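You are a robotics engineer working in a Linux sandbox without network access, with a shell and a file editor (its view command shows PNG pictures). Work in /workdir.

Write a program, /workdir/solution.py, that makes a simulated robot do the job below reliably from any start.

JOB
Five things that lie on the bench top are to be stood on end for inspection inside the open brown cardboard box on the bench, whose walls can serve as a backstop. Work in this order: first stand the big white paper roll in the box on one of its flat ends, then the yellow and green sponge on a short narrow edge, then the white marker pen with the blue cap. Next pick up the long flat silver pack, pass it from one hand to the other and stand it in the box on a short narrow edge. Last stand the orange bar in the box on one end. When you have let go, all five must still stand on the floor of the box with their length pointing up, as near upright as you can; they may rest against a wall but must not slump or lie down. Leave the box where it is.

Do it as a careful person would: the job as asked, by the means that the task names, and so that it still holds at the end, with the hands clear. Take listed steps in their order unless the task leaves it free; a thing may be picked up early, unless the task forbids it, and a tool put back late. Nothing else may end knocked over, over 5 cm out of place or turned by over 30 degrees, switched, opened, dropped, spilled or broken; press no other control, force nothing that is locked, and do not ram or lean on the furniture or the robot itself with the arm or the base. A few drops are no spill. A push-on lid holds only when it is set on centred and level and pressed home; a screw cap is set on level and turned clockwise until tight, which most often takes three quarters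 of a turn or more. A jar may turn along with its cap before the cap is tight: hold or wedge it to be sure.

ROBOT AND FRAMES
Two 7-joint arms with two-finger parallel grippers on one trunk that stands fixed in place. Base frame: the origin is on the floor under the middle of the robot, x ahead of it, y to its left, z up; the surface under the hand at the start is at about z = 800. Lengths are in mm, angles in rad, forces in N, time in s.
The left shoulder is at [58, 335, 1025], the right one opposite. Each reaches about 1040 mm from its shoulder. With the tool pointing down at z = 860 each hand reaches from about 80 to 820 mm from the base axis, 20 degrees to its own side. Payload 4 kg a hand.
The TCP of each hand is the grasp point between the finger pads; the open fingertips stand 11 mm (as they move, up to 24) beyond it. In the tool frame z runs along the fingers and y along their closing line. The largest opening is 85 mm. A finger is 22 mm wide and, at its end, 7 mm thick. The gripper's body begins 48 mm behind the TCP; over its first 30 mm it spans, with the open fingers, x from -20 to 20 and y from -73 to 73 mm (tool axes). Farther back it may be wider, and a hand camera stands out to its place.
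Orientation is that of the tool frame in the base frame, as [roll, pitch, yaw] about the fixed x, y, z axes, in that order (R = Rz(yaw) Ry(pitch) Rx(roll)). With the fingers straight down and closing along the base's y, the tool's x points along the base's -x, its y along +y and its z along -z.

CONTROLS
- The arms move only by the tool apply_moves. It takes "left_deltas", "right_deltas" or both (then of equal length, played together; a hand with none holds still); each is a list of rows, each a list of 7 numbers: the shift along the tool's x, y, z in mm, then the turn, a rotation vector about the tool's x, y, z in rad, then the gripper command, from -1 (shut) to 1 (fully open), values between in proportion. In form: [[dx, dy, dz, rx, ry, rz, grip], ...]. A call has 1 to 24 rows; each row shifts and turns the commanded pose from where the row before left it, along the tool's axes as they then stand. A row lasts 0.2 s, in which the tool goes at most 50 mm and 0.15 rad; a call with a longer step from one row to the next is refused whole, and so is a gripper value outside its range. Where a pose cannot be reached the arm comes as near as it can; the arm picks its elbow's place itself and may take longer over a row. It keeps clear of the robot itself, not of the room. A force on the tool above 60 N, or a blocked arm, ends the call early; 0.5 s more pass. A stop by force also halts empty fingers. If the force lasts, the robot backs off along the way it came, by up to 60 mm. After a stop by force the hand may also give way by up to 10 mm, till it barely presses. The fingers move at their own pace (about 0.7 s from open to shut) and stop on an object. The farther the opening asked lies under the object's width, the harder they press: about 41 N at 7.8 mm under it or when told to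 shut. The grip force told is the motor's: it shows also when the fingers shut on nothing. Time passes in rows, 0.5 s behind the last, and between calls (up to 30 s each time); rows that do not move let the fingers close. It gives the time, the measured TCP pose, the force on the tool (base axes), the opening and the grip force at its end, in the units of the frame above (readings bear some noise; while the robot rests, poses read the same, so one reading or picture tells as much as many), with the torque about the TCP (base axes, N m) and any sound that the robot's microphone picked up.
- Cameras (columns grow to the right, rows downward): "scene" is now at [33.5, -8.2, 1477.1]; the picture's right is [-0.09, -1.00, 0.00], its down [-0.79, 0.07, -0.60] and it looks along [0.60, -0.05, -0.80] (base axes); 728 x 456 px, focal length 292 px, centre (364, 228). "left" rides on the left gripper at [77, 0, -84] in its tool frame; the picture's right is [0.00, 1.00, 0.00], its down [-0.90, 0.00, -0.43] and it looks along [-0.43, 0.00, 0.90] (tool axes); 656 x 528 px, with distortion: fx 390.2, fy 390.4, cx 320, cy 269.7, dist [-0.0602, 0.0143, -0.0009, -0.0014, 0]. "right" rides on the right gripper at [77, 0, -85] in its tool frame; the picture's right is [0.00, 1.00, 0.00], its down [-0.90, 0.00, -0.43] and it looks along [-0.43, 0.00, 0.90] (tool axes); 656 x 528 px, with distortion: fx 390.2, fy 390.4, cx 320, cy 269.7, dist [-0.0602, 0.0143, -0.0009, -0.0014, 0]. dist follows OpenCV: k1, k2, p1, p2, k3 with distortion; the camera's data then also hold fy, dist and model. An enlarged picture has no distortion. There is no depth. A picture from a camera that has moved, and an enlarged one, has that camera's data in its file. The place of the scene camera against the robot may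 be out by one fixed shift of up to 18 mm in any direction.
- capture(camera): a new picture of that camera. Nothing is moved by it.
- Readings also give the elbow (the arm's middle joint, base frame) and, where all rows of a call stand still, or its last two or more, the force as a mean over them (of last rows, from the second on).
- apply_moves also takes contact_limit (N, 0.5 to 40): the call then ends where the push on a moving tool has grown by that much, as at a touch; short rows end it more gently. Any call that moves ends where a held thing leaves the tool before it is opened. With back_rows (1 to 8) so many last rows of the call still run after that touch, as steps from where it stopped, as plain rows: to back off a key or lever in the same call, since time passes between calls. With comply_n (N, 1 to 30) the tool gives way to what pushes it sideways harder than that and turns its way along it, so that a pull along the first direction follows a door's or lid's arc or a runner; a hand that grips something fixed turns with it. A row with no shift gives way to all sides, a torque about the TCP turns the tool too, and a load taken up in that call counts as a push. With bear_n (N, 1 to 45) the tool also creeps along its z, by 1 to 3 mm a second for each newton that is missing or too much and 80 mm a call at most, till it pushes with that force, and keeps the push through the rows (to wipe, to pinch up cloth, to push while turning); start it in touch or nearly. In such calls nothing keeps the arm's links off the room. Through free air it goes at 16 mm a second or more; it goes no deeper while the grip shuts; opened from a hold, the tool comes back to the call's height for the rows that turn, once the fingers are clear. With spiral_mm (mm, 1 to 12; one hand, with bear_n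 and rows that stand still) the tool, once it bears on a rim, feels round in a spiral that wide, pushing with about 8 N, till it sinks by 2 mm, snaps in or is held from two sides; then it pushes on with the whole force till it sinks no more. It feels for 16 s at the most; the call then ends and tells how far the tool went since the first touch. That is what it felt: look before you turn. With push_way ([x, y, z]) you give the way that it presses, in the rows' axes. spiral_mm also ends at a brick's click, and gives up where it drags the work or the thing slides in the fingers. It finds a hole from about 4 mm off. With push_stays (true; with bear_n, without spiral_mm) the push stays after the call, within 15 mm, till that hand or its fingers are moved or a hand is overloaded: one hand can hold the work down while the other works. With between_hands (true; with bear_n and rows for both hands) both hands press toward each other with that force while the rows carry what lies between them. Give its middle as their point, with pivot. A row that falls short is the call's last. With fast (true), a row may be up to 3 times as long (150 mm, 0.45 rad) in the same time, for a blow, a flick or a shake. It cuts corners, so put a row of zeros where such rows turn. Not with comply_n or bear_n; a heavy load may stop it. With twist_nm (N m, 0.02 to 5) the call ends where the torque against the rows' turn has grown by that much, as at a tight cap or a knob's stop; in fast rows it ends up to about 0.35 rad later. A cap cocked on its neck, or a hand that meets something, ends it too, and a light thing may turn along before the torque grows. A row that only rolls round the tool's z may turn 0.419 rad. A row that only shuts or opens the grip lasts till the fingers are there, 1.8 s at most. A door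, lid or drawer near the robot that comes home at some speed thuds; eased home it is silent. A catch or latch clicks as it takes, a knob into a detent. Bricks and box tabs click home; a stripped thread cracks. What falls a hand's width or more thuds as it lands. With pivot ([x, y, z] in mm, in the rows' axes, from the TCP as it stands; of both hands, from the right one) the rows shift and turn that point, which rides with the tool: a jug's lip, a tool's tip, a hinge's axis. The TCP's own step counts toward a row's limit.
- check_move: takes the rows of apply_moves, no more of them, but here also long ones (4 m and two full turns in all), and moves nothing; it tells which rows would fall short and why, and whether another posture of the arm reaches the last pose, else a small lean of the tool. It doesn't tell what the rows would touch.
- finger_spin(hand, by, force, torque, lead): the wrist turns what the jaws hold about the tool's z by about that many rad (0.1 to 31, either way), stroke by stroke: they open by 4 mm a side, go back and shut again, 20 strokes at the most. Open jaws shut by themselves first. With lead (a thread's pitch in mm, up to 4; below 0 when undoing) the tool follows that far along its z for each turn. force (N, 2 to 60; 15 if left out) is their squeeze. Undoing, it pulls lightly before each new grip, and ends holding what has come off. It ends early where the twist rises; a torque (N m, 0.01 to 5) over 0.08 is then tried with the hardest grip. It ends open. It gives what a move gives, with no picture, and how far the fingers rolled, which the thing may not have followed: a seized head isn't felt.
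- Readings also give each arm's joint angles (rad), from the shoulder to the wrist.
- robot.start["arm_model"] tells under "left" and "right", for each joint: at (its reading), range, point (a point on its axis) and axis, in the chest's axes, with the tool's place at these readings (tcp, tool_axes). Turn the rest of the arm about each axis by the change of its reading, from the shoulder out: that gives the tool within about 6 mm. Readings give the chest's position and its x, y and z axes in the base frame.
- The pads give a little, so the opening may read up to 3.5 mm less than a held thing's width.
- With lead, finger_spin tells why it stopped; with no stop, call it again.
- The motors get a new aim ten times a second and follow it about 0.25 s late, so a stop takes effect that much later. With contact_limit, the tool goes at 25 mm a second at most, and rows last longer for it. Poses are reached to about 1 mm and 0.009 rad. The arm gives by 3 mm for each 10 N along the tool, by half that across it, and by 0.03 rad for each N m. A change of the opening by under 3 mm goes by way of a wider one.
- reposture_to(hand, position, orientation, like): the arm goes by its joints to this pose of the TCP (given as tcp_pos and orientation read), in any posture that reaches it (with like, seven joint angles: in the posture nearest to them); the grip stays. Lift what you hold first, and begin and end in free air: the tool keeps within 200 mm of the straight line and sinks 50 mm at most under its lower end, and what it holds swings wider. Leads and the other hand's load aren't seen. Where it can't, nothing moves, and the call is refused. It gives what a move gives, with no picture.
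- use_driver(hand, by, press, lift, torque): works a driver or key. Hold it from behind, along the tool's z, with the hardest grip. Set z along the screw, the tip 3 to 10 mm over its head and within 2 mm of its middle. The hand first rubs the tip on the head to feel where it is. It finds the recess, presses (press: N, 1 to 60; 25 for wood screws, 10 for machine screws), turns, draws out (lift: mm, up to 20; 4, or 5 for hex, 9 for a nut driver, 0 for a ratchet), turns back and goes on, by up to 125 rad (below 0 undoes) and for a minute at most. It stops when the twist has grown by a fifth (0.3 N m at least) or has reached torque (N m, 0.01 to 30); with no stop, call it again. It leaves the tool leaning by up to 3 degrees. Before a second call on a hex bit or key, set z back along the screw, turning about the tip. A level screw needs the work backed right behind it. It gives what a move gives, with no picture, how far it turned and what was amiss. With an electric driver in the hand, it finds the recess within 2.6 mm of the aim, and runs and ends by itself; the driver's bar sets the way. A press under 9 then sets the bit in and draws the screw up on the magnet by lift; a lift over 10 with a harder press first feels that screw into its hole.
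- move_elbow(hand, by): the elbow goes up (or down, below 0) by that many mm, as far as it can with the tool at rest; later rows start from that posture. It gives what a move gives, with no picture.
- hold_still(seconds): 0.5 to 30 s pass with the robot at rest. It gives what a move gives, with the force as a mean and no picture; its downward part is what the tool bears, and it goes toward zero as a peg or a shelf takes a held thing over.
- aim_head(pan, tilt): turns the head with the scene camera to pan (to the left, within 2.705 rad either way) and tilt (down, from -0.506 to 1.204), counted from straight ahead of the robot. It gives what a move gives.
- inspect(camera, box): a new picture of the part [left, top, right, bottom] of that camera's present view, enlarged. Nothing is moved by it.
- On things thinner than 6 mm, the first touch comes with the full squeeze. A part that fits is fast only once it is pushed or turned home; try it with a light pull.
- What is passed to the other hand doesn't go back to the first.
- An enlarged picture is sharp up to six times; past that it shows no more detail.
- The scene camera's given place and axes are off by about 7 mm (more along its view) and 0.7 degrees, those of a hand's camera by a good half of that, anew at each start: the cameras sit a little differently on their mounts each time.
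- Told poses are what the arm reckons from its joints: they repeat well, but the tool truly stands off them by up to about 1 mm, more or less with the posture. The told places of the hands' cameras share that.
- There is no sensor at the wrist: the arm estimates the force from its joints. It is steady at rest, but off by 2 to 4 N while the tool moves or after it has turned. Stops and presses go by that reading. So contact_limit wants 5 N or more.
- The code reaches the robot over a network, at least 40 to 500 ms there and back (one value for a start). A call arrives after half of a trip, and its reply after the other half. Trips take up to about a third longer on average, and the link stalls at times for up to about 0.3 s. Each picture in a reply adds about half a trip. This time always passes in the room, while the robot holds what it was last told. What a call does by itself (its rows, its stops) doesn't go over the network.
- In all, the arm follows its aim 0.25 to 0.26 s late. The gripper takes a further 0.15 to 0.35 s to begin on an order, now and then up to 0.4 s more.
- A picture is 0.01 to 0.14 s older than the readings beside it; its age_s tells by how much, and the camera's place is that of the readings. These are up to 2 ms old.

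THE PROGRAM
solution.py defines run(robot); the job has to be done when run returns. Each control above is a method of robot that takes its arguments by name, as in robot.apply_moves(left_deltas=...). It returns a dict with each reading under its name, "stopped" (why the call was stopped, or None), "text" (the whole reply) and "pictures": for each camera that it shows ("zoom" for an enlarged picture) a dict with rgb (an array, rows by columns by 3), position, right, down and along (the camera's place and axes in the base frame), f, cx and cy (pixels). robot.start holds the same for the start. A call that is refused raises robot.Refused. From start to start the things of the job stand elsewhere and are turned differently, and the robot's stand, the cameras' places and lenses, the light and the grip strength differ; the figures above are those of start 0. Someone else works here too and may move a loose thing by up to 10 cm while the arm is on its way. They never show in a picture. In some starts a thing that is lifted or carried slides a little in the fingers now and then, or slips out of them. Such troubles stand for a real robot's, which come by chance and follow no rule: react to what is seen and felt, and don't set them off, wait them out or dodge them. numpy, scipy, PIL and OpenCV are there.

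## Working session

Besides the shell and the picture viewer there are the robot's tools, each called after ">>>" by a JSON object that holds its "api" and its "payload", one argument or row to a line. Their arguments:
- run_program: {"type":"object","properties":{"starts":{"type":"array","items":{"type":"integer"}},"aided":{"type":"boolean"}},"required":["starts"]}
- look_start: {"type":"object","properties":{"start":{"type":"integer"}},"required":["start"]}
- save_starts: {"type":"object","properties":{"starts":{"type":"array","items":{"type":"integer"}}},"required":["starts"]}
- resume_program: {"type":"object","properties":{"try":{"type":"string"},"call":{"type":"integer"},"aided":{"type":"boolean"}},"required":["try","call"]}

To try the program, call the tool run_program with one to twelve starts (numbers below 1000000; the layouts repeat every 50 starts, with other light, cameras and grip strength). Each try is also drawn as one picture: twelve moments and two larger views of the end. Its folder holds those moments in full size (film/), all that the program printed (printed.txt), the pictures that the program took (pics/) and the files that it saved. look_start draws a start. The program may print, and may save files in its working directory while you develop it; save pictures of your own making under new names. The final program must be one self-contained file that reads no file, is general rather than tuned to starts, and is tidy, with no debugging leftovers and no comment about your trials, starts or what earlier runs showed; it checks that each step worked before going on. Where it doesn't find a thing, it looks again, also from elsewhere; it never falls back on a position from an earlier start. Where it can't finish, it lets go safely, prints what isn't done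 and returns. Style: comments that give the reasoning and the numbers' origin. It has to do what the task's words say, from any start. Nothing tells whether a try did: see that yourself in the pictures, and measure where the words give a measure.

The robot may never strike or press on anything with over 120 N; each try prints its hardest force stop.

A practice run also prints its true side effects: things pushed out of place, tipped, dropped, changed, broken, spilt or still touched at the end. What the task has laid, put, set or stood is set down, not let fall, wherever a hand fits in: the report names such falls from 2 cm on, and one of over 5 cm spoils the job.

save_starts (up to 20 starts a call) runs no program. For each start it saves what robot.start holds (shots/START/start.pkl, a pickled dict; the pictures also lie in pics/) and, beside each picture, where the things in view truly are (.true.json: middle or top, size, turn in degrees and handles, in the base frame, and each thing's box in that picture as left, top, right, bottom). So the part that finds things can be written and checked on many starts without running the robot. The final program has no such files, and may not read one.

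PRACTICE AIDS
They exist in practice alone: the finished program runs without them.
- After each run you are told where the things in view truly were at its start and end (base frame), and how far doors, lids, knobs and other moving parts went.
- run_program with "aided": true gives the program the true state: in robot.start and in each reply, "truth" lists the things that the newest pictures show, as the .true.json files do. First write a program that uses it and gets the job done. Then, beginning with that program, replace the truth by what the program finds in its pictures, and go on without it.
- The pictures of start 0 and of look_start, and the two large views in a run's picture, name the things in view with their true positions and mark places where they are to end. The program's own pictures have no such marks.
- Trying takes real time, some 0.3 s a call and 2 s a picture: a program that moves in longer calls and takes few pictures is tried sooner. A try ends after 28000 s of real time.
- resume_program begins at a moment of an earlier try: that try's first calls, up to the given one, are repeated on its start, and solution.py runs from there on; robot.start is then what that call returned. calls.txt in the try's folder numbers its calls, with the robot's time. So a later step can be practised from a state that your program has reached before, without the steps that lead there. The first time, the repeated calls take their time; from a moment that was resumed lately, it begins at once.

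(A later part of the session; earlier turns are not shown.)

>>> {"api": "run_program", "payload": {
  "starts": [157,207,132,133,134,135,136,137,138,139,102,104]
}}

```text
start 157: the program ran to its end; ended at 580 s after 263 calls; force stops 0; side effects: none; picture: runs/025_start157/film.png
truly, at the start (base frame, mm): till roll middle [408.0, 450.0, 833.0], turned 38.0 degrees; sponge middle [504.0, 74.0, 816.0]; marker pen middle [479.0, 195.0, 809.0], turned -26.0 degrees; dried fish pack middle [420.0, -100.0, 810.0], turned -90.0 degrees; crisp bar middle [420.0, -300.0, 814.0], turned -90.0 degrees; front carton flap middle [708.0, -73.0, 904.0], turned to 11.9 degrees (shut 0.0, open 270.0); bars key middle [642.0, -469.0, 880.0], slid to -0.0 (shut 0.0, open 3.0)
truly, at the end (base frame, mm): till roll middle [825.0, -156.0, 844.0], turned -59.0 degrees; sponge middle [948.0, 0.0, 851.0]; marker pen middle [887.0, 26.0, 871.0], turned 50.0 degrees; dried fish pack middle [959.0, -193.0, 887.0], turned -99.0 degrees; crisp bar middle [970.0, -104.0, 866.0], turned -98.0 degrees
truly, parts that move: front carton flap turns from 0 (shut) to 270 (open) degrees: 11.9 at the start, 11.9 to 11.9 on the way, 11.9 at the end; bars key slides from 0 (shut) to 3 (open) mm: -0 at the start, -0 to -0 on the way, -0 at the end; top bench drawer slides from 0 (shut) to 455 (open) mm: 0 at the start, 0 to 0 on the way, 0 at the end; second bench drawer slides from 0 (shut) to 455 (open) mm: 0 at the start, 0 to 0 on the way, 0 at the end; third bench drawer slides from 0 (shut) to 455 (open) mm: 0 at the start, 0 to 0 on the way, 0 at the end; right carton flap turns from 0 (shut) to 270 (open) degrees: 12 at the start, 12 to 12.1 on the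 way, 12.1 at the end; left carton flap turns from 0 (shut) to 270 (open) degrees: 12 at the start, 12 to 12.1 on the way, 12.1 at the end; bags key slides from 0 (shut) to 3 (open) mm: -0 at the start, -0 to -0 on the way, -0 at the end
marker pen: its spot in the carton is out of reach
All five stand in the carton.

start 207: the program ran to its end; ended at 559 s after 255 calls; force stops 0; side effects: none; picture: runs/025_start207/film.png
truly, at the start (base frame, mm): till roll middle [408.0, 450.0, 833.0], turned 38.0 degrees; sponge middle [504.0, 74.0, 816.0]; marker pen middle [479.0, 195.0, 809.0], turned -26.0 degrees; dried fish pack middle [420.0, -100.0, 810.0], turned -90.0 degrees; crisp bar middle [420.0, -300.0, 814.0], turned -90.0 degrees; front carton flap middle [708.0, -73.0, 904.0], turned to 11.9 degrees (shut 0.0, open 270.0); bars key middle [642.0, -469.0, 880.0], slid to -0.0 (shut 0.0, open 3.0)
truly, at the end (base frame, mm): till roll middle [824.0, -159.0, 844.0], turned 119.0 degrees; sponge middle [950.0, 10.0, 851.0]; marker pen middle [954.0, -188.0, 871.0], turned -26.0 degrees; dried fish pack middle [883.0, 56.0, 887.0], turned -23.0 degrees; crisp bar middle [972.0, -96.0, 866.0], turned -99.0 degrees
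truly, parts that move: front carton flap turns from 0 (shut) to 270 (open) degrees: 11.9 at the start, 11.9 to 11.9 on the way, 11.9 at the end; bars key slides from 0 (shut) to 3 (open) mm: -0 at the start, -0 to -0 on the way, -0 at the end; top bench drawer slides from 0 (shut) to 455 (open) mm: 0 at the start, 0 to 0 on the way, 0 at the end; second bench drawer slides from 0 (shut) to 455 (open) mm: 0 at the start, 0 to 0 on the way, 0 at the end; left carton flap turns from 0 (shut) to 270 (open) degrees: 12 at the start, 12 to 12.1 on the way, 12.1 at the end; third bench drawer slides from 0 (shut) to 455 (open) mm: 0 at the start, 0 to 0 on the way, 0 at the end; right carton flap turns from 0 (shut) to 270 (open) degrees: 12 at the start, 12 to 12.1 on the way, 12.1 at the end; bags key slides from 0 (shut) to 3 (open) mm: -0 at the start, -0 to -0 on the way, -0 at the end
All five stand in the carton.

start 132: the program ran to its end; ended at 512 s after 229 calls; force stops 0; side effects: none; picture: runs/025_start132/film.png
truly, at the start (base frame, mm): till roll middle [507.0, 489.0, 833.0], turned 54.0 degrees; sponge middle [378.0, 446.0, 816.0]; marker pen middle [459.0, 253.0, 809.0], turned 156.0 degrees; dried fish pack middle [470.0, -100.0, 810.0], turned -90.0 degrees; crisp bar middle [470.0, -300.0, 814.0], turned -90.0 degrees; back carton flap middle [766.0, 121.0, 904.0], turned to 11.9 degrees (shut 0.0, open 270.0)
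truly, at the end (base frame, mm): till roll middle [975.0, 58.0, 844.0], turned 149.0 degrees; sponge middle [925.0, 150.0, 851.0]; marker pen middle [1025.0, 129.0, 871.0], turned -18.0 degrees; dried fish pack middle [922.0, -17.0, 887.0], turned 34.0 degrees; crisp bar middle [1023.0, 216.0, 866.0], turned 94.0 degrees
truly, parts that move: back carton flap turns from 0 (shut) to 270 (open) degrees: 11.9 at the start, 11.9 to 11.9 on the way, 11.9 at the end; top bench drawer slides from 0 (shut) to 455 (open) mm: 0 at the start, 0 to 0 on the way, 0 at the end; right carton flap turns from 0 (shut) to 270 (open) degrees: 12 at the start, 12 to 12.1 on the way, 12.1 at the end; second bench drawer slides from 0 (shut) to 455 (open) mm: 0 at the start, 0 to 0 on the way, 0 at the end; front carton flap turns from 0 (shut) to 270 (open) degrees: 11.9 at the start, 11.9 to 11.9 on the way, 11.9 at the end; left carton flap turns from 0 (shut) to 270 (open) degrees: 12 at the start, 12 to 12.1 on the way, 12.1 at the end; third bench drawer slides from 0 (shut) to 455 (open) mm: 0 at the start, 0 to 0 on the way, 0 at the end; bars key slides from 0 (shut) to 3 (open) mm: -0 at the start, -0 to -0 on the way, -0 at the end
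All five stand in the carton.

start 133: the program ran to its end; ended at 465 s after 207 calls; force stops 0; side effects: none; picture: runs/025_start133/film.png
truly, at the start (base frame, mm): till roll middle [532.0, 381.0, 833.0], turned -118.0 degrees; sponge middle [416.0, 189.0, 816.0]; marker pen middle [367.0, -39.0, 809.0], turned 138.0 degrees; dried fish pack middle [470.0, -200.0, 810.0], turned -90.0 degrees; crisp bar middle [470.0, -400.0, 814.0], turned -90.0 degrees; front carton flap middle [697.0, -232.0, 904.0], turned to 11.9 degrees (shut 0.0, open 270.0); top bench drawer middle [590.0, 54.0, 686.0], slid to 0.0 (shut 0.0, open 455.0)
truly, at the end (base frame, mm): till roll middle [875.0, -196.0, 844.0], turned 26.0 degrees; sponge middle [907.0, -374.0, 851.0]; marker pen middle [961.0, -117.0, 871.0], turned 23.0 degrees; dried fish pack middle [962.0, -276.0, 887.0], turned -92.0 degrees; crisp bar middle [877.0, -85.0, 866.0], turned -31.0 degrees
truly, parts that move: front carton flap turns from 0 (shut) to 270 (open) degrees: 11.9 at the start, 11.9 to 11.9 on the way, 11.9 at the end; top bench drawer slides from 0 (shut) to 455 (open) mm: 0 at the start, 0 to 0 on the way, 0 at the end; left carton flap turns from 0 (shut) to 270 (open) degrees: 12 at the start, 12 to 12.1 on the way, 12.1 at the end; second bench drawer slides from 0 (shut) to 455 (open) mm: 0 at the start, 0 to 0 on the way, 0 at the end; back carton flap turns from 0 (shut) to 270 (open) degrees: 11.9 at the start, 11.9 to 11.9 on the way, 11.9 at the end; right carton flap turns from 0 (shut) to 270 (open) degrees: 12 at the start, 12 to 12.1 on the way, 12.1 at the end; bars key slides from 0 (shut) to 3 (open) mm: -0 at the start, -0 to -0 on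 the way, -0 at the end; bags key slides from 0 (shut) to 3 (open) mm: -0 at the start, -0 to -0 on the way, -0 at the end
All five stand in the carton.

start 134: the program ran to its end; ended at 621 s after 251 calls; force stops 0; side effects: none; picture: runs/025_start134/film.png
truly, at the start (base frame, mm): till roll middle [632.0, 277.0, 833.0], turned 148.0 degrees; sponge middle [497.0, 259.0, 816.0]; marker pen middle [425.0, 117.0, 809.0], turned 111.0 degrees; dried fish pack middle [520.0, -200.0, 810.0], turned -90.0 degrees; crisp bar middle [520.0, -400.0, 814.0], turned -90.0 degrees; front carton flap middle [737.0, -129.0, 904.0], turned to 11.9 degrees (shut 0.0, open 270.0); left carton flap middle [813.0, 106.0, 904.0], turned to 12.0 degrees (shut 0.0, open 270.0)
truly, at the end (base frame, mm): till roll middle [897.0, -86.0, 844.0], turned -5.0 degrees; sponge middle [1003.0, -127.0, 851.0]; marker pen middle [982.0, -40.0, 871.0], turned 159.0 degrees; dried fish pack middle [926.0, -220.0, 887.0], turned -131.0 degrees; crisp bar middle [960.0, 32.0, 866.0], turned 110.0 degrees
truly, parts that move: front carton flap turns from 0 (shut) to 270 (open) degrees: 11.9 at the start, 11.9 to 11.9 on the way, 11.9 at the end; left carton flap turns from 0 (shut) to 270 (open) degrees: 12 at the start, 12 to 12.1 on the way, 12.1 at the end; top bench drawer slides from 0 (shut) to 455 (open) mm: 0 at the start, 0 to 0 on the way, 0 at the end; second bench drawer slides from 0 (shut) to 455 (open) mm: 0 at the start, 0 to 0 on the way, 0 at the end; back carton flap turns from 0 (shut) to 270 (open) degrees: 11.9 at the start, 11.9 to 11.9 on the way, 11.9 at the end; right carton flap turns from 0 (shut) to 270 (open) degrees: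 12 at the start, 12 to 12.1 on the way, 12.1 at the end; third bench drawer slides from 0 (shut) to 455 (open) mm: 0 at the start, 0 to 0 on the way, 0 at the end; bars key slides from 0 (shut) to 3 (open) mm: -0 at the start, -0 to -0 on the way, -0 at the end
sponge: its spot in the carton is out of reach
marker pen: the right hand was stopped: stopped in row 7 (right hand): the held thing left the tool; the commanded pose is now the measured one
marker pen: it is 53 mm and 28 degrees off where it was seen
marker pen: it has slipped out of the fingers
marker pen: the right arm was stopped: stopped (right hand): the held thing left the tool; the commanded pose is now the measured one
silver pack: its spot in the carton is out of reach
All five stand in the carton.

start 135: the program ran to its end; ended at 519 s after 255 calls; force stops 0; side effects: none; picture: runs/025_start135/film.png
truly, at the start (base frame, mm): till roll middle [517.0, 341.0, 833.0], turned 34.0 degrees; stock carton top [795.0, -78.0, 804.0], turned -25.0 degrees; sponge middle [337.0, 190.0, 816.0]; marker pen middle [440.0, -4.0, 809.0], turned -152.0 degrees; dried fish pack middle [420.0, -200.0, 810.0], turned -90.0 degrees; crisp bar middle [420.0, -400.0, 814.0], turned -90.0 degrees; left carton flap middle [618.0, 6.0, 904.0], turned to 12.0 degrees (shut 0.0, open 270.0); front carton flap middle [730.0, -214.0, 904.0], turned to 11.9 degrees (shut 0.0, open 270.0)
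truly, at the end (base frame, mm): till roll middle [868.0, -18.0, 844.0], turned -139.0 degrees; stock carton top [795.0, -78.0, 804.0], turned -25.0 degrees; sponge middle [829.0, -178.0, 851.0]; marker pen middle [760.0, -152.0, 871.0], turned -84.0 degrees; dried fish pack middle [950.0, -128.0, 887.0], turned -115.0 degrees; crisp bar middle [774.0, 57.0, 866.0], turned -25.0 degrees
truly, parts that move: left carton flap turns from 0 (shut) to 270 (open) degrees: 12 at the start, 12 to 12.1 on the way, 12.1 at the end; front carton flap turns from 0 (shut) to 270 (open) degrees: 11.9 at the start, 11.9 to 11.9 on the way, 11.9 at the end; back carton flap turns from 0 (shut) to 270 (open) degrees: 11.9 at the start, 11.9 to 11.9 on the way, 11.9 at the end; top bench drawer slides from 0 (shut) to 455 (open) mm: 0 at the start, 0 to 0 on the way, 0 at the end; second bench drawer slides from 0 (shut) to 455 (open) mm: 0 at the start, 0 to 0 on the way, 0 at the end; right carton flap turns from 0 (shut) to 270 (open) degrees: 12 at the start, 12 to 12.1 on the way, 12.1 at the end; bars key slides from 0 (shut) to 3 (open) mm: -0 at the start, -0 to -0 on the way, -0 at the end; bags key slides from 0 (shut) to 3 (open) mm: -0 at the start, -0 to -0 on the way, -0 at the end
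marker pen: it is 33 mm and 0 degrees off where it was seen
All five stand in the carton.

start 136: the program ran to its end; ended at 540 s after 220 calls; force stops 0; side effects: none; picture: runs/025_start136/film.png
truly, at the start (base frame, mm): till roll middle [369.0, 357.0, 833.0], turned 86.0 degrees; sponge middle [500.0, 48.0, 816.0]; marker pen middle [469.0, 200.0, 809.0], turned -25.0 degrees; dried fish pack middle [420.0, -150.0, 810.0], turned -90.0 degrees; crisp bar middle [420.0, -350.0, 814.0], turned -90.0 degrees; back carton flap middle [614.0, 50.0, 904.0], turned to 11.9 degrees (shut 0.0, open 270.0); left carton flap middle [748.0, -157.0, 904.0], turned to 12.0 degrees (shut 0.0, open 270.0); right carton flap middle [780.0, 233.0, 904.0], turned to 12.0 degrees (shut 0.0, open 270.0)
truly, at the end (base frame, mm): till roll middle [821.0, -100.0, 844.0], turned 156.0 degrees; stock carton top [764.0, 38.0, 804.0], turned 85.0 degrees; sponge middle [798.0, -22.0, 851.0]; marker pen middle [871.0, 183.0, 871.0], turned 43.0 degrees; dried fish pack middle [884.0, 74.0, 887.0], turned -95.0 degrees; crisp bar middle [736.0, 199.0, 866.0], turned -5.0 degrees
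truly, parts that move: back carton flap turns from 0 (shut) to 270 (open) degrees: 11.9 at the start, 11.9 to 11.9 on the way, 11.9 at the end; left carton flap turns from 0 (shut) to 270 (open) degrees: 12 at the start, 12 to 12.1 on the way, 12.1 at the end; right carton flap turns from 0 (shut) to 270 (open) degrees: 12 at the start, 12 to 12.1 on the way, 12.1 at the end; top bench drawer slides from 0 (shut) to 455 (open) mm: 0 at the start, 0 to 0 on the way, 0 at the end; second bench drawer slides from 0 (shut) to 455 (open) mm: 0 at the start, 0 to 0 on the way, 0 at the end; front carton flap turns from 0 (shut) to 270 (open) degrees: 11.9 at the start, 11.9 to 11.9 on the way, 11.9 at the end; third bench drawer slides from 0 (shut) to 455 (open) mm: 0 at the start, 0 to 0 on the way, 0 at the end; bars key slides from 0 (shut) to 3 (open) mm: -0 at the start, -0 to -0 on the way, -0 at the end
All five stand in the carton.

start 137: the program ran to its end; ended at 479 s after 227 calls; force stops 0; side effects: none; picture: runs/025_start137/film.png
truly, at the start (base frame, mm): till roll middle [380.0, 268.0, 833.0], turned -159.0 degrees; sponge middle [533.0, 191.0, 816.0]; marker pen middle [386.0, 167.0, 809.0], turned 172.0 degrees; dried fish pack middle [420.0, -150.0, 810.0], turned -90.0 degrees; crisp bar middle [420.0, -350.0, 814.0], turned -90.0 degrees; front carton flap middle [540.0, -235.0, 904.0], turned to 11.9 degrees (shut 0.0, open 270.0); stock carton middle [690.0, -220.0, 885.0], turned -84.0 degrees; right carton flap middle [709.0, -415.0, 904.0], turned to 12.0 degrees (shut 0.0, open 270.0); left carton flap middle [671.0, -26.0, 904.0], turned to 12.0 degrees (shut 0.0, open 270.0); bars key middle [642.0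, -519.0, 880.0], slid to -0.0 (shut 0.0, open 3.0); back carton flap middle [840.0, -205.0, 904.0], turned to 11.9 degrees (shut 0.0, open 270.0); bags key middle [642.0, -568.0, 880.0], slid to -0.0 (shut 0.0, open 3.0); tomato snack bag middle [800.0, 350.0, 821.0], turned -90.0 degrees; crackers key middle [642.0, -618.0, 880.0], slid to -0.0 (shut 0.0, open 3.0)
truly, at the end (base frame, mm): till roll middle [753.0, -335.0, 844.0], turned 20.0 degrees; sponge middle [718.0, -262.0, 851.0]; marker pen middle [742.0, -60.0, 871.0], turned 60.0 degrees; dried fish pack middle [801.0, -174.0, 887.0], turned -84.0 degrees; crisp bar middle [653.0, -66.0, 866.0], turned -174.0 degrees; front carton flap middle [540.0, -235.0, 904.0], turned to 11.9 degrees (shut 0.0, open 270.0)
truly, parts that move: front carton flap turns from 0 (shut) to 270 (open) degrees: 11.9 at the start, 11.9 to 11.9 on the way, 11.9 at the end; right carton flap turns from 0 (shut) to 270 (open) degrees: 12 at the start, 12 to 12.1 on the way, 12.1 at the end; left carton flap turns from 0 (shut) to 270 (open) degrees: 12 at the start, 12 to 12.1 on the way, 12.1 at the end; bars key slides from 0 (shut) to 3 (open) mm: -0 at the start, -0 to -0 on the way, -0 at the end; back carton flap turns from 0 (shut) to 270 (open) degrees: 11.9 at the start, 11.9 to 11.9 on the way, 11.9 at the end; bags key slides from 0 (shut) to 3 (open) mm: -0 at the start, -0 to -0 on the way, -0 at the end; crackers key slides from 0 (shut) to 3 (open) mm: -0 at the start, -0 to -0 on the way, -0 at the end; top bench drawer slides from 0 (shut) to 455 (open) mm: 0 at the start, 0 to 0 on the way, 0 at the end
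All five stand in the carton.

start 138: the program ran to its end; ended at 560 s after 233 calls; force stops 0; side effects: none; picture: runs/025_start138/film.png
truly, at the start (base frame, mm): till roll middle [556.0, 366.0, 833.0], turned -47.0 degrees; sponge middle [529.0, -81.0, 816.0]; marker pen middle [409.0, 62.0, 809.0], turned -54.0 degrees; dried fish pack middle [520.0, -200.0, 810.0], turned -90.0 degrees; crisp bar middle [520.0, -400.0, 814.0], turned -90.0 degrees; front carton flap middle [716.0, -204.0, 904.0], turned to 11.9 degrees (shut 0.0, open 270.0); top bench drawer middle [640.0, 54.0, 686.0], slid to 0.0 (shut 0.0, open 455.0); left carton flap middle [839.0, 10.0, 904.0], turned to 12.0 degrees (shut 0.0, open 270.0)
truly, at the end (base frame, mm): till roll middle [857.0, -251.0, 844.0], turned -36.0 degrees; sponge middle [946.0, -72.0, 851.0]; marker pen middle [875.0, -43.0, 871.0], turned 60.0 degrees; dried fish pack middle [993.0, -251.0, 887.0], turned -82.0 degrees; crisp bar middle [978.0, -162.0, 866.0], turned 98.0 degrees
truly, parts that move: front carton flap turns from 0 (shut) to 270 (open) degrees: 11.9 at the start, 11.9 to 11.9 on the way, 11.9 at the end; top bench drawer slides from 0 (shut) to 455 (open) mm: 0 at the start, 0 to 0 on the way, 0 at the end; left carton flap turns from 0 (shut) to 270 (open) degrees: 12 at the start, 12 to 12.1 on the way, 12.1 at the end; bars key slides from 0 (shut) to 3 (open) mm: -0 at the start, -0 to -0 on the way, -0 at the end; second bench drawer slides from 0 (shut) to 455 (open) mm: 0 at the start, 0 to 0 on the way, 0 at the end; back carton flap turns from 0 (shut) to 270 (open) degrees: 11.9 at the start, 11.9 to 11.9 on the way, 11.9 at the end; right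 carton flap turns from 0 (shut) to 270 (open) degrees: 12 at the start, 12 to 12.1 on the way, 12.1 at the end; bags key slides from 0 (shut) to 3 (open) mm: -0 at the start, -0 to -0 on the way, -0 at the end
All five stand in the carton.

start 139: the program ran to its end; ended at 483 s after 222 calls; force stops 0; side effects: none; picture: runs/025_start139/film.png
truly, at the start (base frame, mm): till roll middle [445.0, 406.0, 833.0], turned -52.0 degrees; stock carton top [806.0, -226.0, 804.0], turned 123.0 degrees; sponge middle [369.0, 257.0, 816.0]; marker pen middle [403.0, -15.0, 809.0], turned -110.0 degrees; dried fish pack middle [470.0, -150.0, 810.0], turned -90.0 degrees; crisp bar middle [470.0, -350.0, 814.0], turned -90.0 degrees; back carton flap middle [680.0, -309.0, 904.0], turned to 11.9 degrees (shut 0.0, open 270.0); right carton flap middle [698.0, -63.0, 904.0], turned to 12.0 degrees (shut 0.0, open 270.0); stock carton middle [806.0, -226.0, 885.0], turned 123.0 degrees; bars key middle [692.0, -519.0, 880.0], slid to -0.0 (shut 0.0, open 3.0); bags key middle [692.0, -568.0, 880.0], slid to -0.0 (shut 0.0, open 3.0)
truly, at the end (base frame, mm): till roll middle [821.0, -250.0, 844.0], turned 65.0 degrees; stock carton top [806.0, -226.0, 804.0], turned 123.0 degrees; sponge middle [934.0, -283.0, 851.0]; marker pen middle [884.0, -193.0, 871.0], turned -24.0 degrees; dried fish pack middle [870.0, -376.0, 887.0], turned -147.0 degrees; crisp bar middle [838.0, -76.0, 866.0], turned -42.0 degrees
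truly, parts that move: back carton flap turns from 0 (shut) to 270 (open) degrees: 11.9 at the start, 11.9 to 11.9 on the way, 11.9 at the end; right carton flap turns from 0 (shut) to 270 (open) degrees: 12 at the start, 12 to 12.1 on the way, 12.1 at the end; bars key slides from 0 (shut) to 3 (open) mm: -0 at the start, -0 to -0 on the way, -0 at the end; bags key slides from 0 (shut) to 3 (open) mm: -0 at the start, -0 to -0 on the way, -0 at the end; top bench drawer slides from 0 (shut) to 455 (open) mm: 0 at the start, 0 to 0 on the way, 0 at the end; second bench drawer slides from 0 (shut) to 455 (open) mm: 0 at the start, 0 to 0 on the way, 0 at the end; front carton flap turns from 0 (shut) to 270 (open) degrees: 11.9 at the start, 11.9 to 11.9 on the way, 11.9 at the end; left carton flap turns from 0 (shut) to 270 (open) degrees: 12 at the start, 12 to 12.1 on the way, 12.1 at the end
All five stand in the carton.

start 102: the program ran to its end; ended at 477 s after 219 calls; force stops 0; side effects: none; picture: runs/025_start102/film.png
truly, at the start (base frame, mm): till roll middle [580.0, 259.0, 833.0], turned 168.0 degrees; sponge middle [410.0, 382.0, 816.0]; marker pen middle [537.0, 15.0, 809.0], turned -148.0 degrees; dried fish pack middle [470.0, -150.0, 810.0], turned -90.0 degrees; crisp bar middle [470.0, -350.0, 814.0], turned -90.0 degrees; front carton flap middle [709.0, -31.0, 904.0], turned to 11.9 degrees (shut 0.0, open 270.0); left carton flap middle [788.0, 202.0, 904.0], turned to 12.0 degrees (shut 0.0, open 270.0)
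truly, at the end (base frame, mm): till roll middle [807.0, 73.0, 844.0], turned 75.0 degrees; stock carton top [851.0, 17.0, 804.0], turned -71.0 degrees; sponge middle [960.0, -69.0, 851.0]; marker pen middle [882.0, -119.0, 871.0], turned -53.0 degrees; dried fish pack middle [936.0, 128.0, 887.0], turned 109.0 degrees; crisp bar middle [962.0, 40.0, 866.0], turned -72.0 degrees
truly, parts that move: front carton flap turns from 0 (shut) to 270 (open) degrees: 11.9 at the start, 11.9 to 11.9 on the way, 11.9 at the end; left carton flap turns from 0 (shut) to 270 (open) degrees: 12 at the start, 12 to 12.1 on the way, 12.1 at the end; top bench drawer slides from 0 (shut) to 455 (open) mm: 0 at the start, 0 to 0 on the way, 0 at the end; second bench drawer slides from 0 (shut) to 455 (open) mm: 0 at the start, 0 to 0 on the way, 0 at the end; third bench drawer slides from 0 (shut) to 455 (open) mm: 0 at the start, 0 to 0 on the way, 0 at the end; back carton flap turns from 0 (shut) to 270 (open) degrees: 11.9 at the start, 11.9 to 11.9 on the way, 11.9 at the end; right carton flap turns from 0 (shut) to 270 (open) degrees: 12 at the start, 12 to 12.1 on the way, 12.1 at the end; bars key slides from 0 (shut) to 3 (open) mm: -0 at the start, -0 to -0 on the way, -0 at the end
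All five stand in the carton.

start 104: the program ran to its end; ended at 641 s after 297 calls; force stops 0; side effects: none; picture: runs/025_start104/film.png
truly, at the start (base frame, mm): till roll middle [499.0, 377.0, 833.0], turned -9.0 degrees; sponge middle [367.0, 283.0, 816.0]; marker pen middle [518.0, 215.0, 809.0], turned -118.0 degrees; dried fish pack middle [470.0, -150.0, 810.0], turned -90.0 degrees; crisp bar middle [470.0, -350.0, 814.0], turned -90.0 degrees; back carton flap middle [636.0, -108.0, 904.0], turned to 11.9 degrees (shut 0.0, open 270.0); left carton flap middle [736.0, -333.0, 904.0], turned to 12.0 degrees (shut 0.0, open 270.0); stock carton middle [782.0, -143.0, 885.0], turned 76.0 degrees
truly, at the end (base frame, mm): till roll middle [757.0, -194.0, 844.0], turned 112.0 degrees; sponge middle [873.0, -90.0, 851.0]; marker pen middle [811.0, -293.0, 871.0], turned 30.0 degrees; dried fish pack middle [888.0, -196.0, 887.0], turned -104.0 degrees; crisp bar middle [791.0, 16.0, 866.0], turned 166.0 degrees
truly, parts that move: back carton flap turns from 0 (shut) to 270 (open) degrees: 11.9 at the start, 11.9 to 11.9 on the way, 11.9 at the end; left carton flap turns from 0 (shut) to 270 (open) degrees: 12 at the start, 12 to 12.1 on the way, 12.1 at the end; top bench drawer slides from 0 (shut) to 455 (open) mm: 0 at the start, 0 to 0 on the way, 0 at the end; second bench drawer slides from 0 (shut) to 455 (open) mm: 0 at the start, 0 to 0 on the way, 0 at the end; right carton flap turns from 0 (shut) to 270 (open) degrees: 12 at the start, 12 to 12.1 on the way, 12.1 at the end; front carton flap turns from 0 (shut) to 270 (open) degrees: 11.9 at the start, 11.9 to 11.9 on the way, 11.9 at the end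; third bench drawer slides from 0 (shut) to 455 (open) mm: 0 at the start, 0 to 0 on the way, 0 at the end; bars key slides from 0 (shut) to 3 (open) mm: -0 at the start, -0 to -0 on the way, -0 at the end
marker pen: it has slipped out of the fingers
marker pen: the left arm was stopped: stopped (left hand): the held thing left the tool; the commanded pose is now the measured one
marker pen: it is no longer where it was seen
orange bar: its spot in the carton is out of reach
All five stand in the carton.
```

View /workdir/runs/025_start134/film.png

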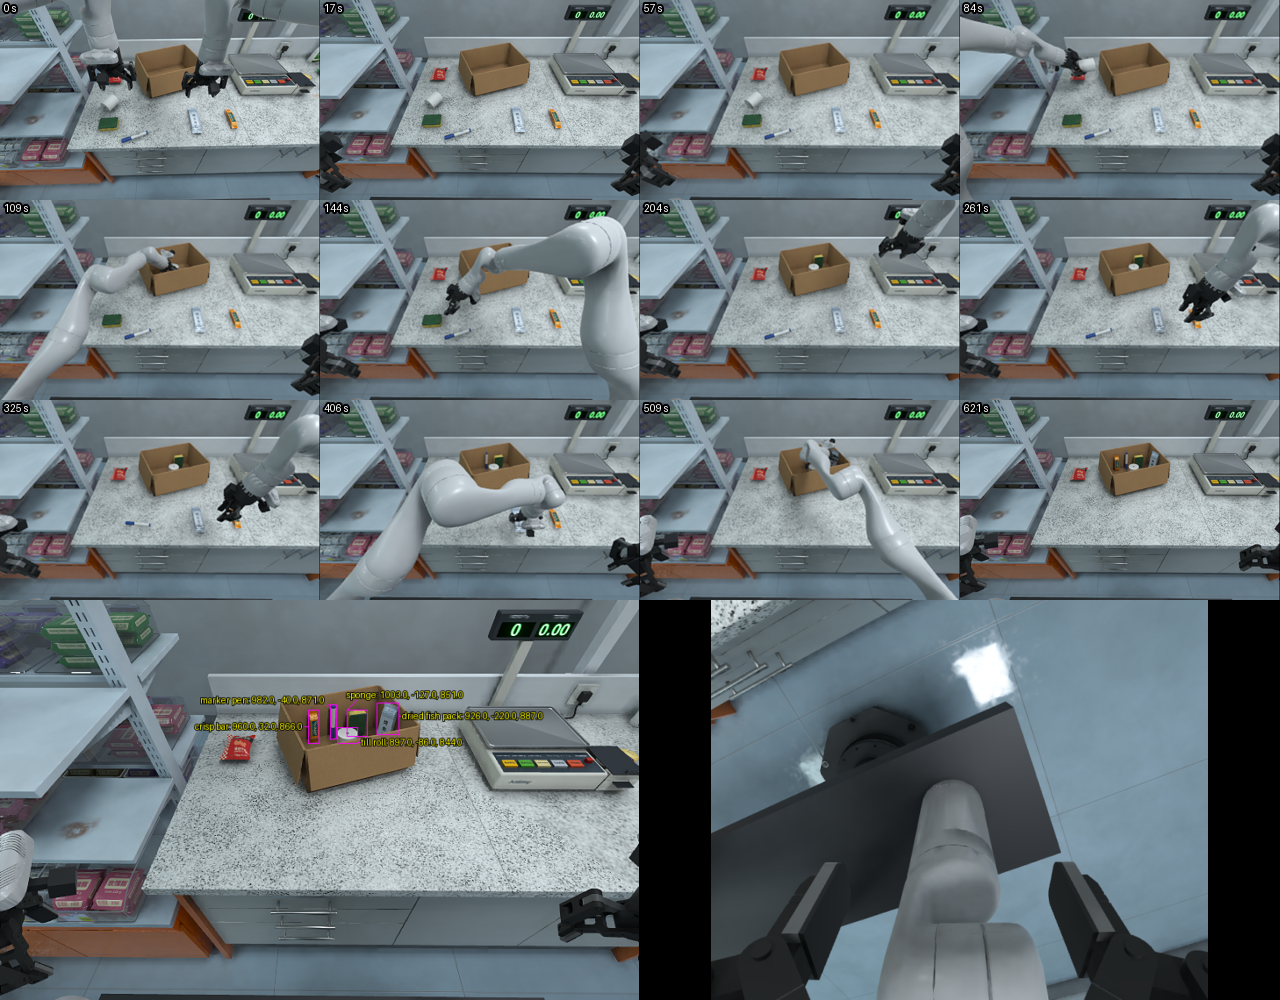

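```bash
cd /workdir && wc -l mc_c.txt && grep -c ' OK ' mc_c.txt; grep FAIL mc_c.txt; grep -v '| $' mc_c.txt | cut -c1-330; pgrep -f mc.py; for s in 134 104; do echo == $s; awk '{printf "%s:%s:%s ", $1,$2,substr($4,1,3)}' runs/025_start$s/calls.txt | cut -c900-2600; echo; done
```

```text
87 mc_c.txt
87
1000 OK 33s Lr50/l50/l60/l60/r68 roll:r50 SLID Lr60/l58/r60/l68/r60 onge:l58 SLID  pen:r60 pack:r72 pack:l68  bar:r60 looks5 | paper roll: its spot in the carton is out of reach x1
1001 OK 23s Lr50/r50/r60/l68/r60 roll:r50 onge:r50  pen:r60 Lr61/l68/r60 pack:r72 pack:l68  bar:r60 looks5 | marker pen: its spot in the carton is out of reach x1
1009 OK 70s Lr50/r42/r60/r68/r60 roll:r50 onge:r42 SLID Lr42/l60/r68/r60 stage:onge onge:r42  pen:l60 stage: pen  pen:l60 pack:l60 pack:r68 SLID stage:pack pack:r68  bar:r60 looks5 | sponge: its spot in the carton is out of reach x1 | JOINT LIMIT right [ 0.  2.  0. -0. -1.  1.  1.] x2 | JOINT LIMIT right [ 0.  2.  0. -1. -1.  1.
1013 OK 34s Lr50/r58/r60/r75/r60 roll:r50 onge:r58  pen:r60 Lr61/r75/r60 pack:l60 pack:r75  bar:r60 looks5 | marker pen: its spot in the carton is out of reach x1
1016 OK 23s Lr50/r42/r60/r68/r60 roll:r50 Lr50/r42/r60/r68/r60 stage:roll roll:r50 onge:l60 stage:onge onge:r42  pen:r60 pack:l72 pack:r68  bar:r60 looks5 | paper roll: its spot in the carton is out of reach x1
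1027 OK 59s Ll50/l50/l60/l60/l60 roll:l50 SLID Ll50/r42/l60/l60/l60 stage:roll roll:l50 onge:r42  pen:l60 pack:r72 pack:l60  bar:r72 stage: bar  bar:l60 SLID looks5 | paper roll: as it now sits in the fingers, the hand has no room x1
1031 OK 42s Lr50/r42/r60/r68/r60 roll:r50 Lr51/r42/r60/r68/r60 onge:r42  pen:l72 stage: pen  pen:r60 pack:l60 pack:r68 SLID  bar:r60 looks5 | paper roll: its spot in the carton is out of reach x1
1039 OK 35s Ll50/r42/l60/r75/r60 roll:l50 onge:l72 stage:onge onge:r42  pen:l60 SLID Lr60/r75/r60 stage: pen  pen:r60 pack:l60 pack:r75  bar:r60 looks5 | marker pen: as it now sits in the fingers, the hand has no room x1
1056 OK 48s Lr50/r58/l60/l68/r60 roll:r50 SLID Lr62/r50/l60/l68/r60 onge:r50 noup  pen:l60 pack:r72 pack:l68  bar:r60 looks5 | paper roll: as it now sits in the fingers, the hand has no room x1
1061 OK 22s Lr50/r42/r60/r68/r60 roll:r50 SLID Lr50/r42/r60/r68/r60 stage:roll roll:r50 Lr49/r42/r60/r68/r60 onge:r42  pen:l72 stage: pen  pen:r60 pack:l60 pack:r68  bar:r60 looks5 | paper roll: as it now sits in the fingers, the hand has no room x1 | paper roll: its spot in the carton is out of reach x1
1081 OK 33s Lr50/r30/r60/r68/r60 roll:r50 onge:r60 stage:onge onge:r30 Lr28/r60/r68/r60  pen:l72 stage: pen  pen:r60 pack:l60 pack:r68  bar:r60 looks5 | sponge: its spot in the carton is out of reach x1
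1082 OK 21s Ll42/l50/l60/l60/l60 roll:l42 onge:l50  pen:l60 pack:r72 pack:l60 SLID Ll60/l60 stage:pack pack:l60  bar:r72 stage: bar  bar:l60 looks5 | silver pack: its spot in the carton is out of reach x1
1084 OK 25s Ll30/r50/r60/r68/r60 roll:l72 stage:roll roll:l30 onge:r50  pen:r60 pack:l60 pack:r68 SLID Lr68/r60 stage:pack pack:r68  bar:r60 SLID looks5 | silver pack: as it now sits in the fingers, the hand has no room x1
7792
== 134
190.1:app 75:190.5:cap 76:194.1:app 77:196.2:app 78:198.5:app 79:198.9:cap 80:204.5:rep 81:207.6:rep 82:208.1:ins 83:209.3:ins 84:213.7:ins 85:218.6:app 86:221.7:rep 87:224.7:rep 88:225.1:cap 89:229.2:app 90:229.6:cap 91:235.2:app 92:237.4:app 93:237.8:cap 94:240.9:app 95:242.0:app 96:244.7:rep 97:247.2:rep 98:247.6:ins 99:249.0:ins 100:253.0:ins 101:258.1:app 102:260.7:rep 103:263.3:rep 104:263.8:cap 105:267.6:app 106:268.0:cap 107:271.9:app 108:274.5:rep 109:277.0:rep 110:277.4:ins 111:278.8:ins 112:283.2:ins 113:288.6:rep 114:290.9:rep 115:291.3:cap 116:295.2:app 117:295.6:cap 118:300.5:app 119:302.7:app 120:303.1:cap 121:305.9:app 122:307.0:rep 123:309.6:rep 124:312.0:rep 125:312.4:ins 126:313.9:ins 127:318.0:ins 128:323.0:app 129:325.4:rep 130:327.7:rep 131:328.1:cap 132:332.3:app 133:332.7:cap 134:337.8:app 135:339.5:app 136:339.9:cap 137:342.7:app 138:343.1:cap 139:349.1:rep 140:352.4:rep 141:352.8:cap 142:355.4:ins 143:359.1:app 144:359.5:cap 145:364.0:app 146:364.4:cap 147:368.9:app 148:369.4:cap 149:372.8:app 150:375.7:app 151:377.9:app 152:378.3:cap 153:384.8:rep 154:387.6:rep 155:388.1:ins 156:389.5:ins 157:391.8:ins 158:395.6:app 159:398.9:rep 160:402.0:rep 161:402.5:cap 162:405.6:app 163:406.0:cap 164:410.3:app 165:412.6:app 166:413.0:cap 167:416.0:app 168:416.4:cap 169:423.4:rep 170:425.9:app 171:428.6:rep 172:431.8:rep 173:434.5:rep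 174:434.9:cap 175:438.8:app 176:440.6:app 177:443.8:rep 178:446.4:rep 179:446.8:cap 180:450.3:app 181:450.8:cap 182:455.9:app 183:458.1:app 184:458.5:cap 185:460.6:app 186:462.6:app 187:467.6:rep 188:470.3:rep 189:472.8:rep 190:475.5:rep 191:478.9:rep 192:480.5:app 193:480.9:cap 194:486.6:rep 195:489.5:rep 196:489.9:cap 197:492.

== 104
74.3:cap 75:178.6:rep 76:180.9:rep 77:181.0:ins 78:181.8:ins 79:188.4:ins 80:194.1:rep 81:196.5:rep 82:196.6:cap 83:200.1:app 84:200.1:cap 85:205.1:app 86:206.7:app 87:206.8:cap 88:209.0:app 89:209.0:cap 90:214.4:rep 91:216.7:rep 92:216.8:cap 93:218.6:ins 94:221.8:app 95:221.8:cap 96:225.7:app 97:225.8:cap 98:229.4:app 99:229.4:cap 100:232.6:app 101:234.3:app 102:236.1:app 103:236.1:cap 104:241.1:rep 105:243.6:rep 106:243.6:ins 107:244.4:ins 108:249.3:ins 109:253.8:app 110:256.2:rep 111:258.7:rep 112:258.7:cap 113:262.2:app 114:262.2:cap 115:266.9:app 116:268.3:app 117:268.4:cap 118:270.6:app 119:271.3:rep 120:273.6:rep 121:275.8:rep 122:275.9:ins 123:276.7:ins 124:280.6:ins 125:284.8:app 126:287.8:rep 127:290.2:rep 128:290.2:cap 129:293.6:app 130:293.7:cap 131:296.5:app 132:299.7:rep 133:301.9:rep 134:301.9:ins 135:302.7:ins 136:306.5:ins 137:311.9:rep 138:314.5:rep 139:314.6:cap 140:318.1:app 141:318.1:cap 142:322.8:app 143:324.2:app 144:324.2:cap 145:326.4:app 146:326.6:cap 147:331.3:rep 148:333.6:rep 149:337.1:rep 150:337.2:cap 151:339.0:ins 152:342.1:app 153:342.2:cap 154:346.3:app 155:346.4:cap 156:350.8:app 157:352.4:app 158:352.5:cap 159:355.1:app 160:356.9:app 161:358.6:app 162:358.7:cap 163:364.2:rep 164:366.8:rep 165:366.9:ins 166:367.7:ins 167:369.8:ins 168:374.6:app 169:377.2:rep 170:379.8:rep 171:379.9:cap 172:382.3:app 173:382.3:cap 174:386.2:app 175:387.9:app 176:388.0:cap 177:390.4:app 178:390.5:cap 179:398.3:rep 180:399.7:rep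 181:401.7:rep 182:403.4:rep 183:407.1:rep 184:407.2:cap 185:410.3:app 186:411.3:app 187:414.5:rep 188:417.8:rep 189:417.8:cap 190:420.6:app 191:420.6:cap 192:424.9:app 193:426.8:app 194:426.8:cap 195:428.5:app 196:430.0:app 197:434.3
```

```bash
cd /workdir && grep '^1009' mc_c.txt | cut -c200-1500; cat > mc2.py <<'E'
import fake,sys,traceback,builtins,numpy as np
def pr(*a,**k):
    if a and a[0]=='JOINT LIMIT':
        st=traceback.extract_stack(); sys.stderr.write(' > '.join(f'{f.name}:{f.lineno}' for f in st[-7:-2])+' '+str([round(float(x),2) for x in a[2]])+' '+' '.join(fake.LOG[-3:])+'\n')
    else: builtins.print(*a,**k)
fake.print=pr
exec(open('mc.py').read())
E
timeout 400 python3 mc2.py 5 1009; sed -n '/^class Arm/,$p' src/b_arm.py
```

```text
 in the carton is out of reach x1 | JOINT LIMIT right [ 0.  2.  0. -0. -1.  1.  1.] x2 | JOINT LIMIT right [ 0.  2.  0. -1. -1.  1.  1.] x7 | JOINT LIMIT right [ 0.  1.  0. -1. -1.  1.  1.] x1 | JOINT LIMIT right [ 0.  1.  0. -0. -1.  1.  1.] x1 | silver pack: the right hand was stopped: fell short x1
1009 OK 21s Lr50/r42/r60/r68/r60 roll:r50 onge:r42 SLID Lr42/l60/r68/r60 stage:onge onge:r42  pen:l60 stage: pen  pen:l60 pack:l60 pack:r68 SLID stage:pack pack:r68  bar:r60 looks5 | sponge: its spot in the carton is out of reach x1 | silver pack: the right hand was stopped: fell short x1
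class Arm:
    """One arm, built from the model that the robot reports."""

    def __init__(self, start, hand):
        model = start["arm_model"][hand]
        chest = pose(start["chest position"], np.transpose(start["chest axes"]))
        points = carry(chest, np.array(model["point"]))
        axes = unit(np.array(model["axis"]) @ chest[:3, :3].T)
        tool = chest @ pose(model["tcp"], np.transpose(model["tool_axes"]))
        for i, reading in enumerate(model["at"]):  # turn every joint back to zero
            back = turn(axes[i], -reading)
            undo = pose(points[i] - back @ points[i], back)
            points[i + 1:], axes[i + 1:] = carry(undo, points[i + 1:]), axes[i + 1:] @ back.T
            tool = undo @ tool
        self.points, self.axes, self.tool_at_zero = points, axes, tool
        self.low, self.high = np.transpose(model["range"]) + [[JOINT_MARGIN], [-JOINT_MARGIN]]
        self.signs = np.sign(axes.sum(1))  # at zero each axis is along or against y or z
        self.shoulder = np.array([*points[0, :2], points[1, 2]])
        self.upper, self.fore, self.last = np.diff([*points[[1, 3, 5], 2], tool[2, 3]])

    def chain(self, joints):
        """The tool's pose, and a point on and the direction of each joint's axis."""
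        joints = np.asarray(joints, float)
        link = pose(np.zeros(joints.shape[:-1] + (3,)))
        points, axes = [], []
        for i, (point, axis) in enumerate(zip(self.points, self.axes)):
            points.append(link[..., :3, :3] @ point + link[..., :3, 3])
            axes.append(link[..., :3, :3] @ axis)
            swing = turn(axis, joints[..., i])
            link = link @ pose(point - swing @ point, swing)
        return link @ self.tool_at_zero, np.stack(points, -2), np.stack(axes, -2)

    def tool(self, joints):
        return self.chain(joints)[0]

    def outline(self, joints):
        """The tool's pose, and balls (centres, radii) that cover the links as pictures show them."""
        tool, points, _ = self.chain(joints)
        shoulder, elbow, wrist = (points[..., i:i + 1, :] for i in (1, 3, 5))
        upper = shoulder + np.linspace(0, 1, 7)[:, None] * (elbow - shoulder)
        fore = elbow + np.linspace(0, 1, 7)[1:, None] * (wrist - elbow)
        neck = carry(tool, np.array([[0, 0, -275.0]]))
        radii = np.array([70, 65, 55, 55, 55, 65, 70, 65, 55, 50, 50, 55, 56, 50], float)
        return tool, np.concatenate([upper, fore, neck], -2), radii

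    def stretch(self, tool):
        """Distance from the shoulder to the wrist for poses of the tool."""
        return np.linalg.norm(tool[..., :3, 3] - self.last * tool[..., :3, 2] - self.shoulder, axis=-1)

    def postures(self, tools, swivels):
        """Joint angles for poses of the tool, and which of them are within range.

        There are two postures (wrist bent either way) for each swivel of the elbow from its
        highest place.  The closed form leaves out the links' 6 mm offsets; `settle` adds them.
        """
        reach = (tools[:, :3, 3] - self.last * tools[:, :3, 2] - self.shoulder)[:, None]
        stretch = np.linalg.norm(reach, axis=-1, keepdims=True)
        along = reach / stretch
        side = unit(np.cross(Z, along))
        swivels = np.asarray(swivels, float)[:, None]
        outward = np.cos(swivels) * np.cross(along, side) + np.sin(swivels) * side
        rise = np.arccos(np.clip((self.upper ** 2 + stretch ** 2 - self.fore ** 2)
                                 / (2 * self.upper * stretch), -1, 1))
        bend = np.arccos(np.clip((stretch[..., 0] ** 2 - self.upper ** 2 - self.fore ** 2)
                                 / (2 * self.upper * self.fore), -1, 1))
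        upper_z = np.cos(rise) * along + np.sin(rise) * outward
        hinge = np.cross(outward, along)
        upper = np.stack([np.cross(hinge, upper_z), hinge, upper_z], -1)
        wrist = (np.swapaxes(upper @ turn(Y, bend), -1, -2)
                 @ tools[:, None, :3, :3] @ self.tool_at_zero[:3, :3].T)
        first, second = self._ball_joint(upper)
        prefer_first = abs(first[..., ::2]).sum(-1) <= abs(second[..., ::2]).sum(-1)
        shoulder = np.where(prefer_first[..., None], first, second)
        bend = np.broadcast_to(bend[..., None], shoulder.shape[:-1] + (1,))
        joints = self.signs * np.concatenate(
            [np.concatenate([shoulder, bend, angles], -1) for angles in self._ball_joint(wrist)], 1)
        return joints, self.in_range(joints) & (stretch[..., 0] < MAX_STRETCH)

    @staticmethod
    def _ball_joint(rotation):
        """The two sets of z-y-z angles that give a rotation."""
        angles = np.stack([np.arctan2(rotation[..., 1, 2], rotation[..., 0, 2]),
                           np.arccos(np.clip(rotation[..., 2, 2], -1, 1)),
                           np.arctan2(rotation[..., 2, 1], -rotation[..., 2, 0])], -1)
        return angles, wrapped(angles * [1, -1, 1] + [np.pi, 0, np.pi])

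    def in_range(self, joints):
        return ((joints >= self.low) & (joints <= self.high)).all(-1)

    def settle(self, joints, goal, rounds=4):
        """Reach a nearby pose with the least change of the joints, as the robot's rows do."""
        for _ in range(rounds):
            tool, points, axes = self.chain(joints)
            # Turns count as arcs of 300 mm radius, so that both kinds of error weigh alike.
            jacobian = np.concatenate([np.cross(axes, tool[..., None, :3, 3] - points), 300 * axes], -1)
            twist = np.cross(tool[..., :3, :3], goal[..., :3, :3], axis=-2).sum(-1) / 2
            error = np.concatenate([goal[..., :3, 3] - tool[..., :3, 3], 300 * twist], -1)
            weights = np.linalg.solve(np.swapaxes(jacobian, -1, -2) @ jacobian + 25 * np.eye(6),
                                      error[..., None])
            joints = joints + np.clip((jacobian @ weights)[..., 0], -0.3, 0.3)
        return joints

    def follow(self, joints, goals):
        """The postures along straight moves through the goals, and whether they can be held."""
        path, fine = [joints], self.in_range(joints)
        previous = self.tool(np.reshape(joints, (-1, 7))[0])
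        for goal in goals:
            for step in between(previous, goal, 20, 0.1):
                joints = self.settle(joints, step, rounds=2)
                miss = np.linalg.norm(self.tool(joints)[..., :3, 3] - step[:3, 3], axis=-1)
                fine = fine & self.in_range(joints) & (miss < 1.5)
                path.append(joints)
            previous = goal
        return np.stack(path, -2), fine

step:1884 > deliver:2009 > put_in_box:2056 > glide:1017 > play:1006 [0.26, 1.51, 0.17, -0.23, -0.76, 1.13, 0.73] pack:l60 pack:r68 SLID
step:1884 > deliver:2009 > put_in_box:2056 > glide:1017 > play:1006 [0.25, 1.53, 0.18, -0.3, -0.76, 1.17, 0.69] pack:l60 pack:r68 SLID
step:1884 > deliver:2009 > put_in_box:2056 > glide:1017 > play:1006 [0.21, 1.64, 0.17, -0.52, -0.77, 1.21, 0.65] pack:l60 pack:r68 SLID
step:1884 > deliver:2009 > put_in_box:2056 > glide:1017 > play:1006 [0.18, 1.72, 0.15, -0.66, -0.8, 1.22, 0.63] pack:l60 pack:r68 SLID
step:1884 > deliver:2009 > put_in_box:2056 > glide:1017 > play:1006 [0.16, 1.79, 0.13, -0.77, -0.82, 1.22, 0.64] pack:l60 pack:r68 SLID
step:1884 > deliver:2009 > put_in_box:2057 > glide:1017 > play:1006 [0.16, 1.74, 0.13, -0.74, -0.82, 1.24, 0.62] pack:l60 pack:r68 SLID
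step:1884 > deliver:2009 > put_in_box:2057 > glide:1017 > play:1006 [0.16, 1.68, 0.13, -0.71, -0.82, 1.25, 0.61] pack:l60 pack:r68 SLID
step:1884 > deliver:2009 > put_in_box:2057 > glide:1017 > play:1006 [0.17, 1.63, 0.13, -0.66, -0.82, 1.27, 0.61] pack:l60 pack:r68 SLID
step:1884 > deliver:2009 > put_in_box:2057 > glide:1017 > play:1006 [0.17, 1.56, 0.12, -0.61, -0.82, 1.27, 0.61] pack:l60 pack:r68 SLID
step:1884 > deliver:2009 > put_in_box:2057 > glide:1017 > play:1006 [0.17, 1.49, 0.12, -0.53, -0.82, 1.27, 0.62] pack:l60 pack:r68 SLID
step:1884 > deliver:2009 > put_in_box:2057 > glide:1017 > play:1006 [0.18, 1.42, 0.11, -0.43, -0.82, 1.26, 0.63] pack:l60 pack:r68 SLID
```

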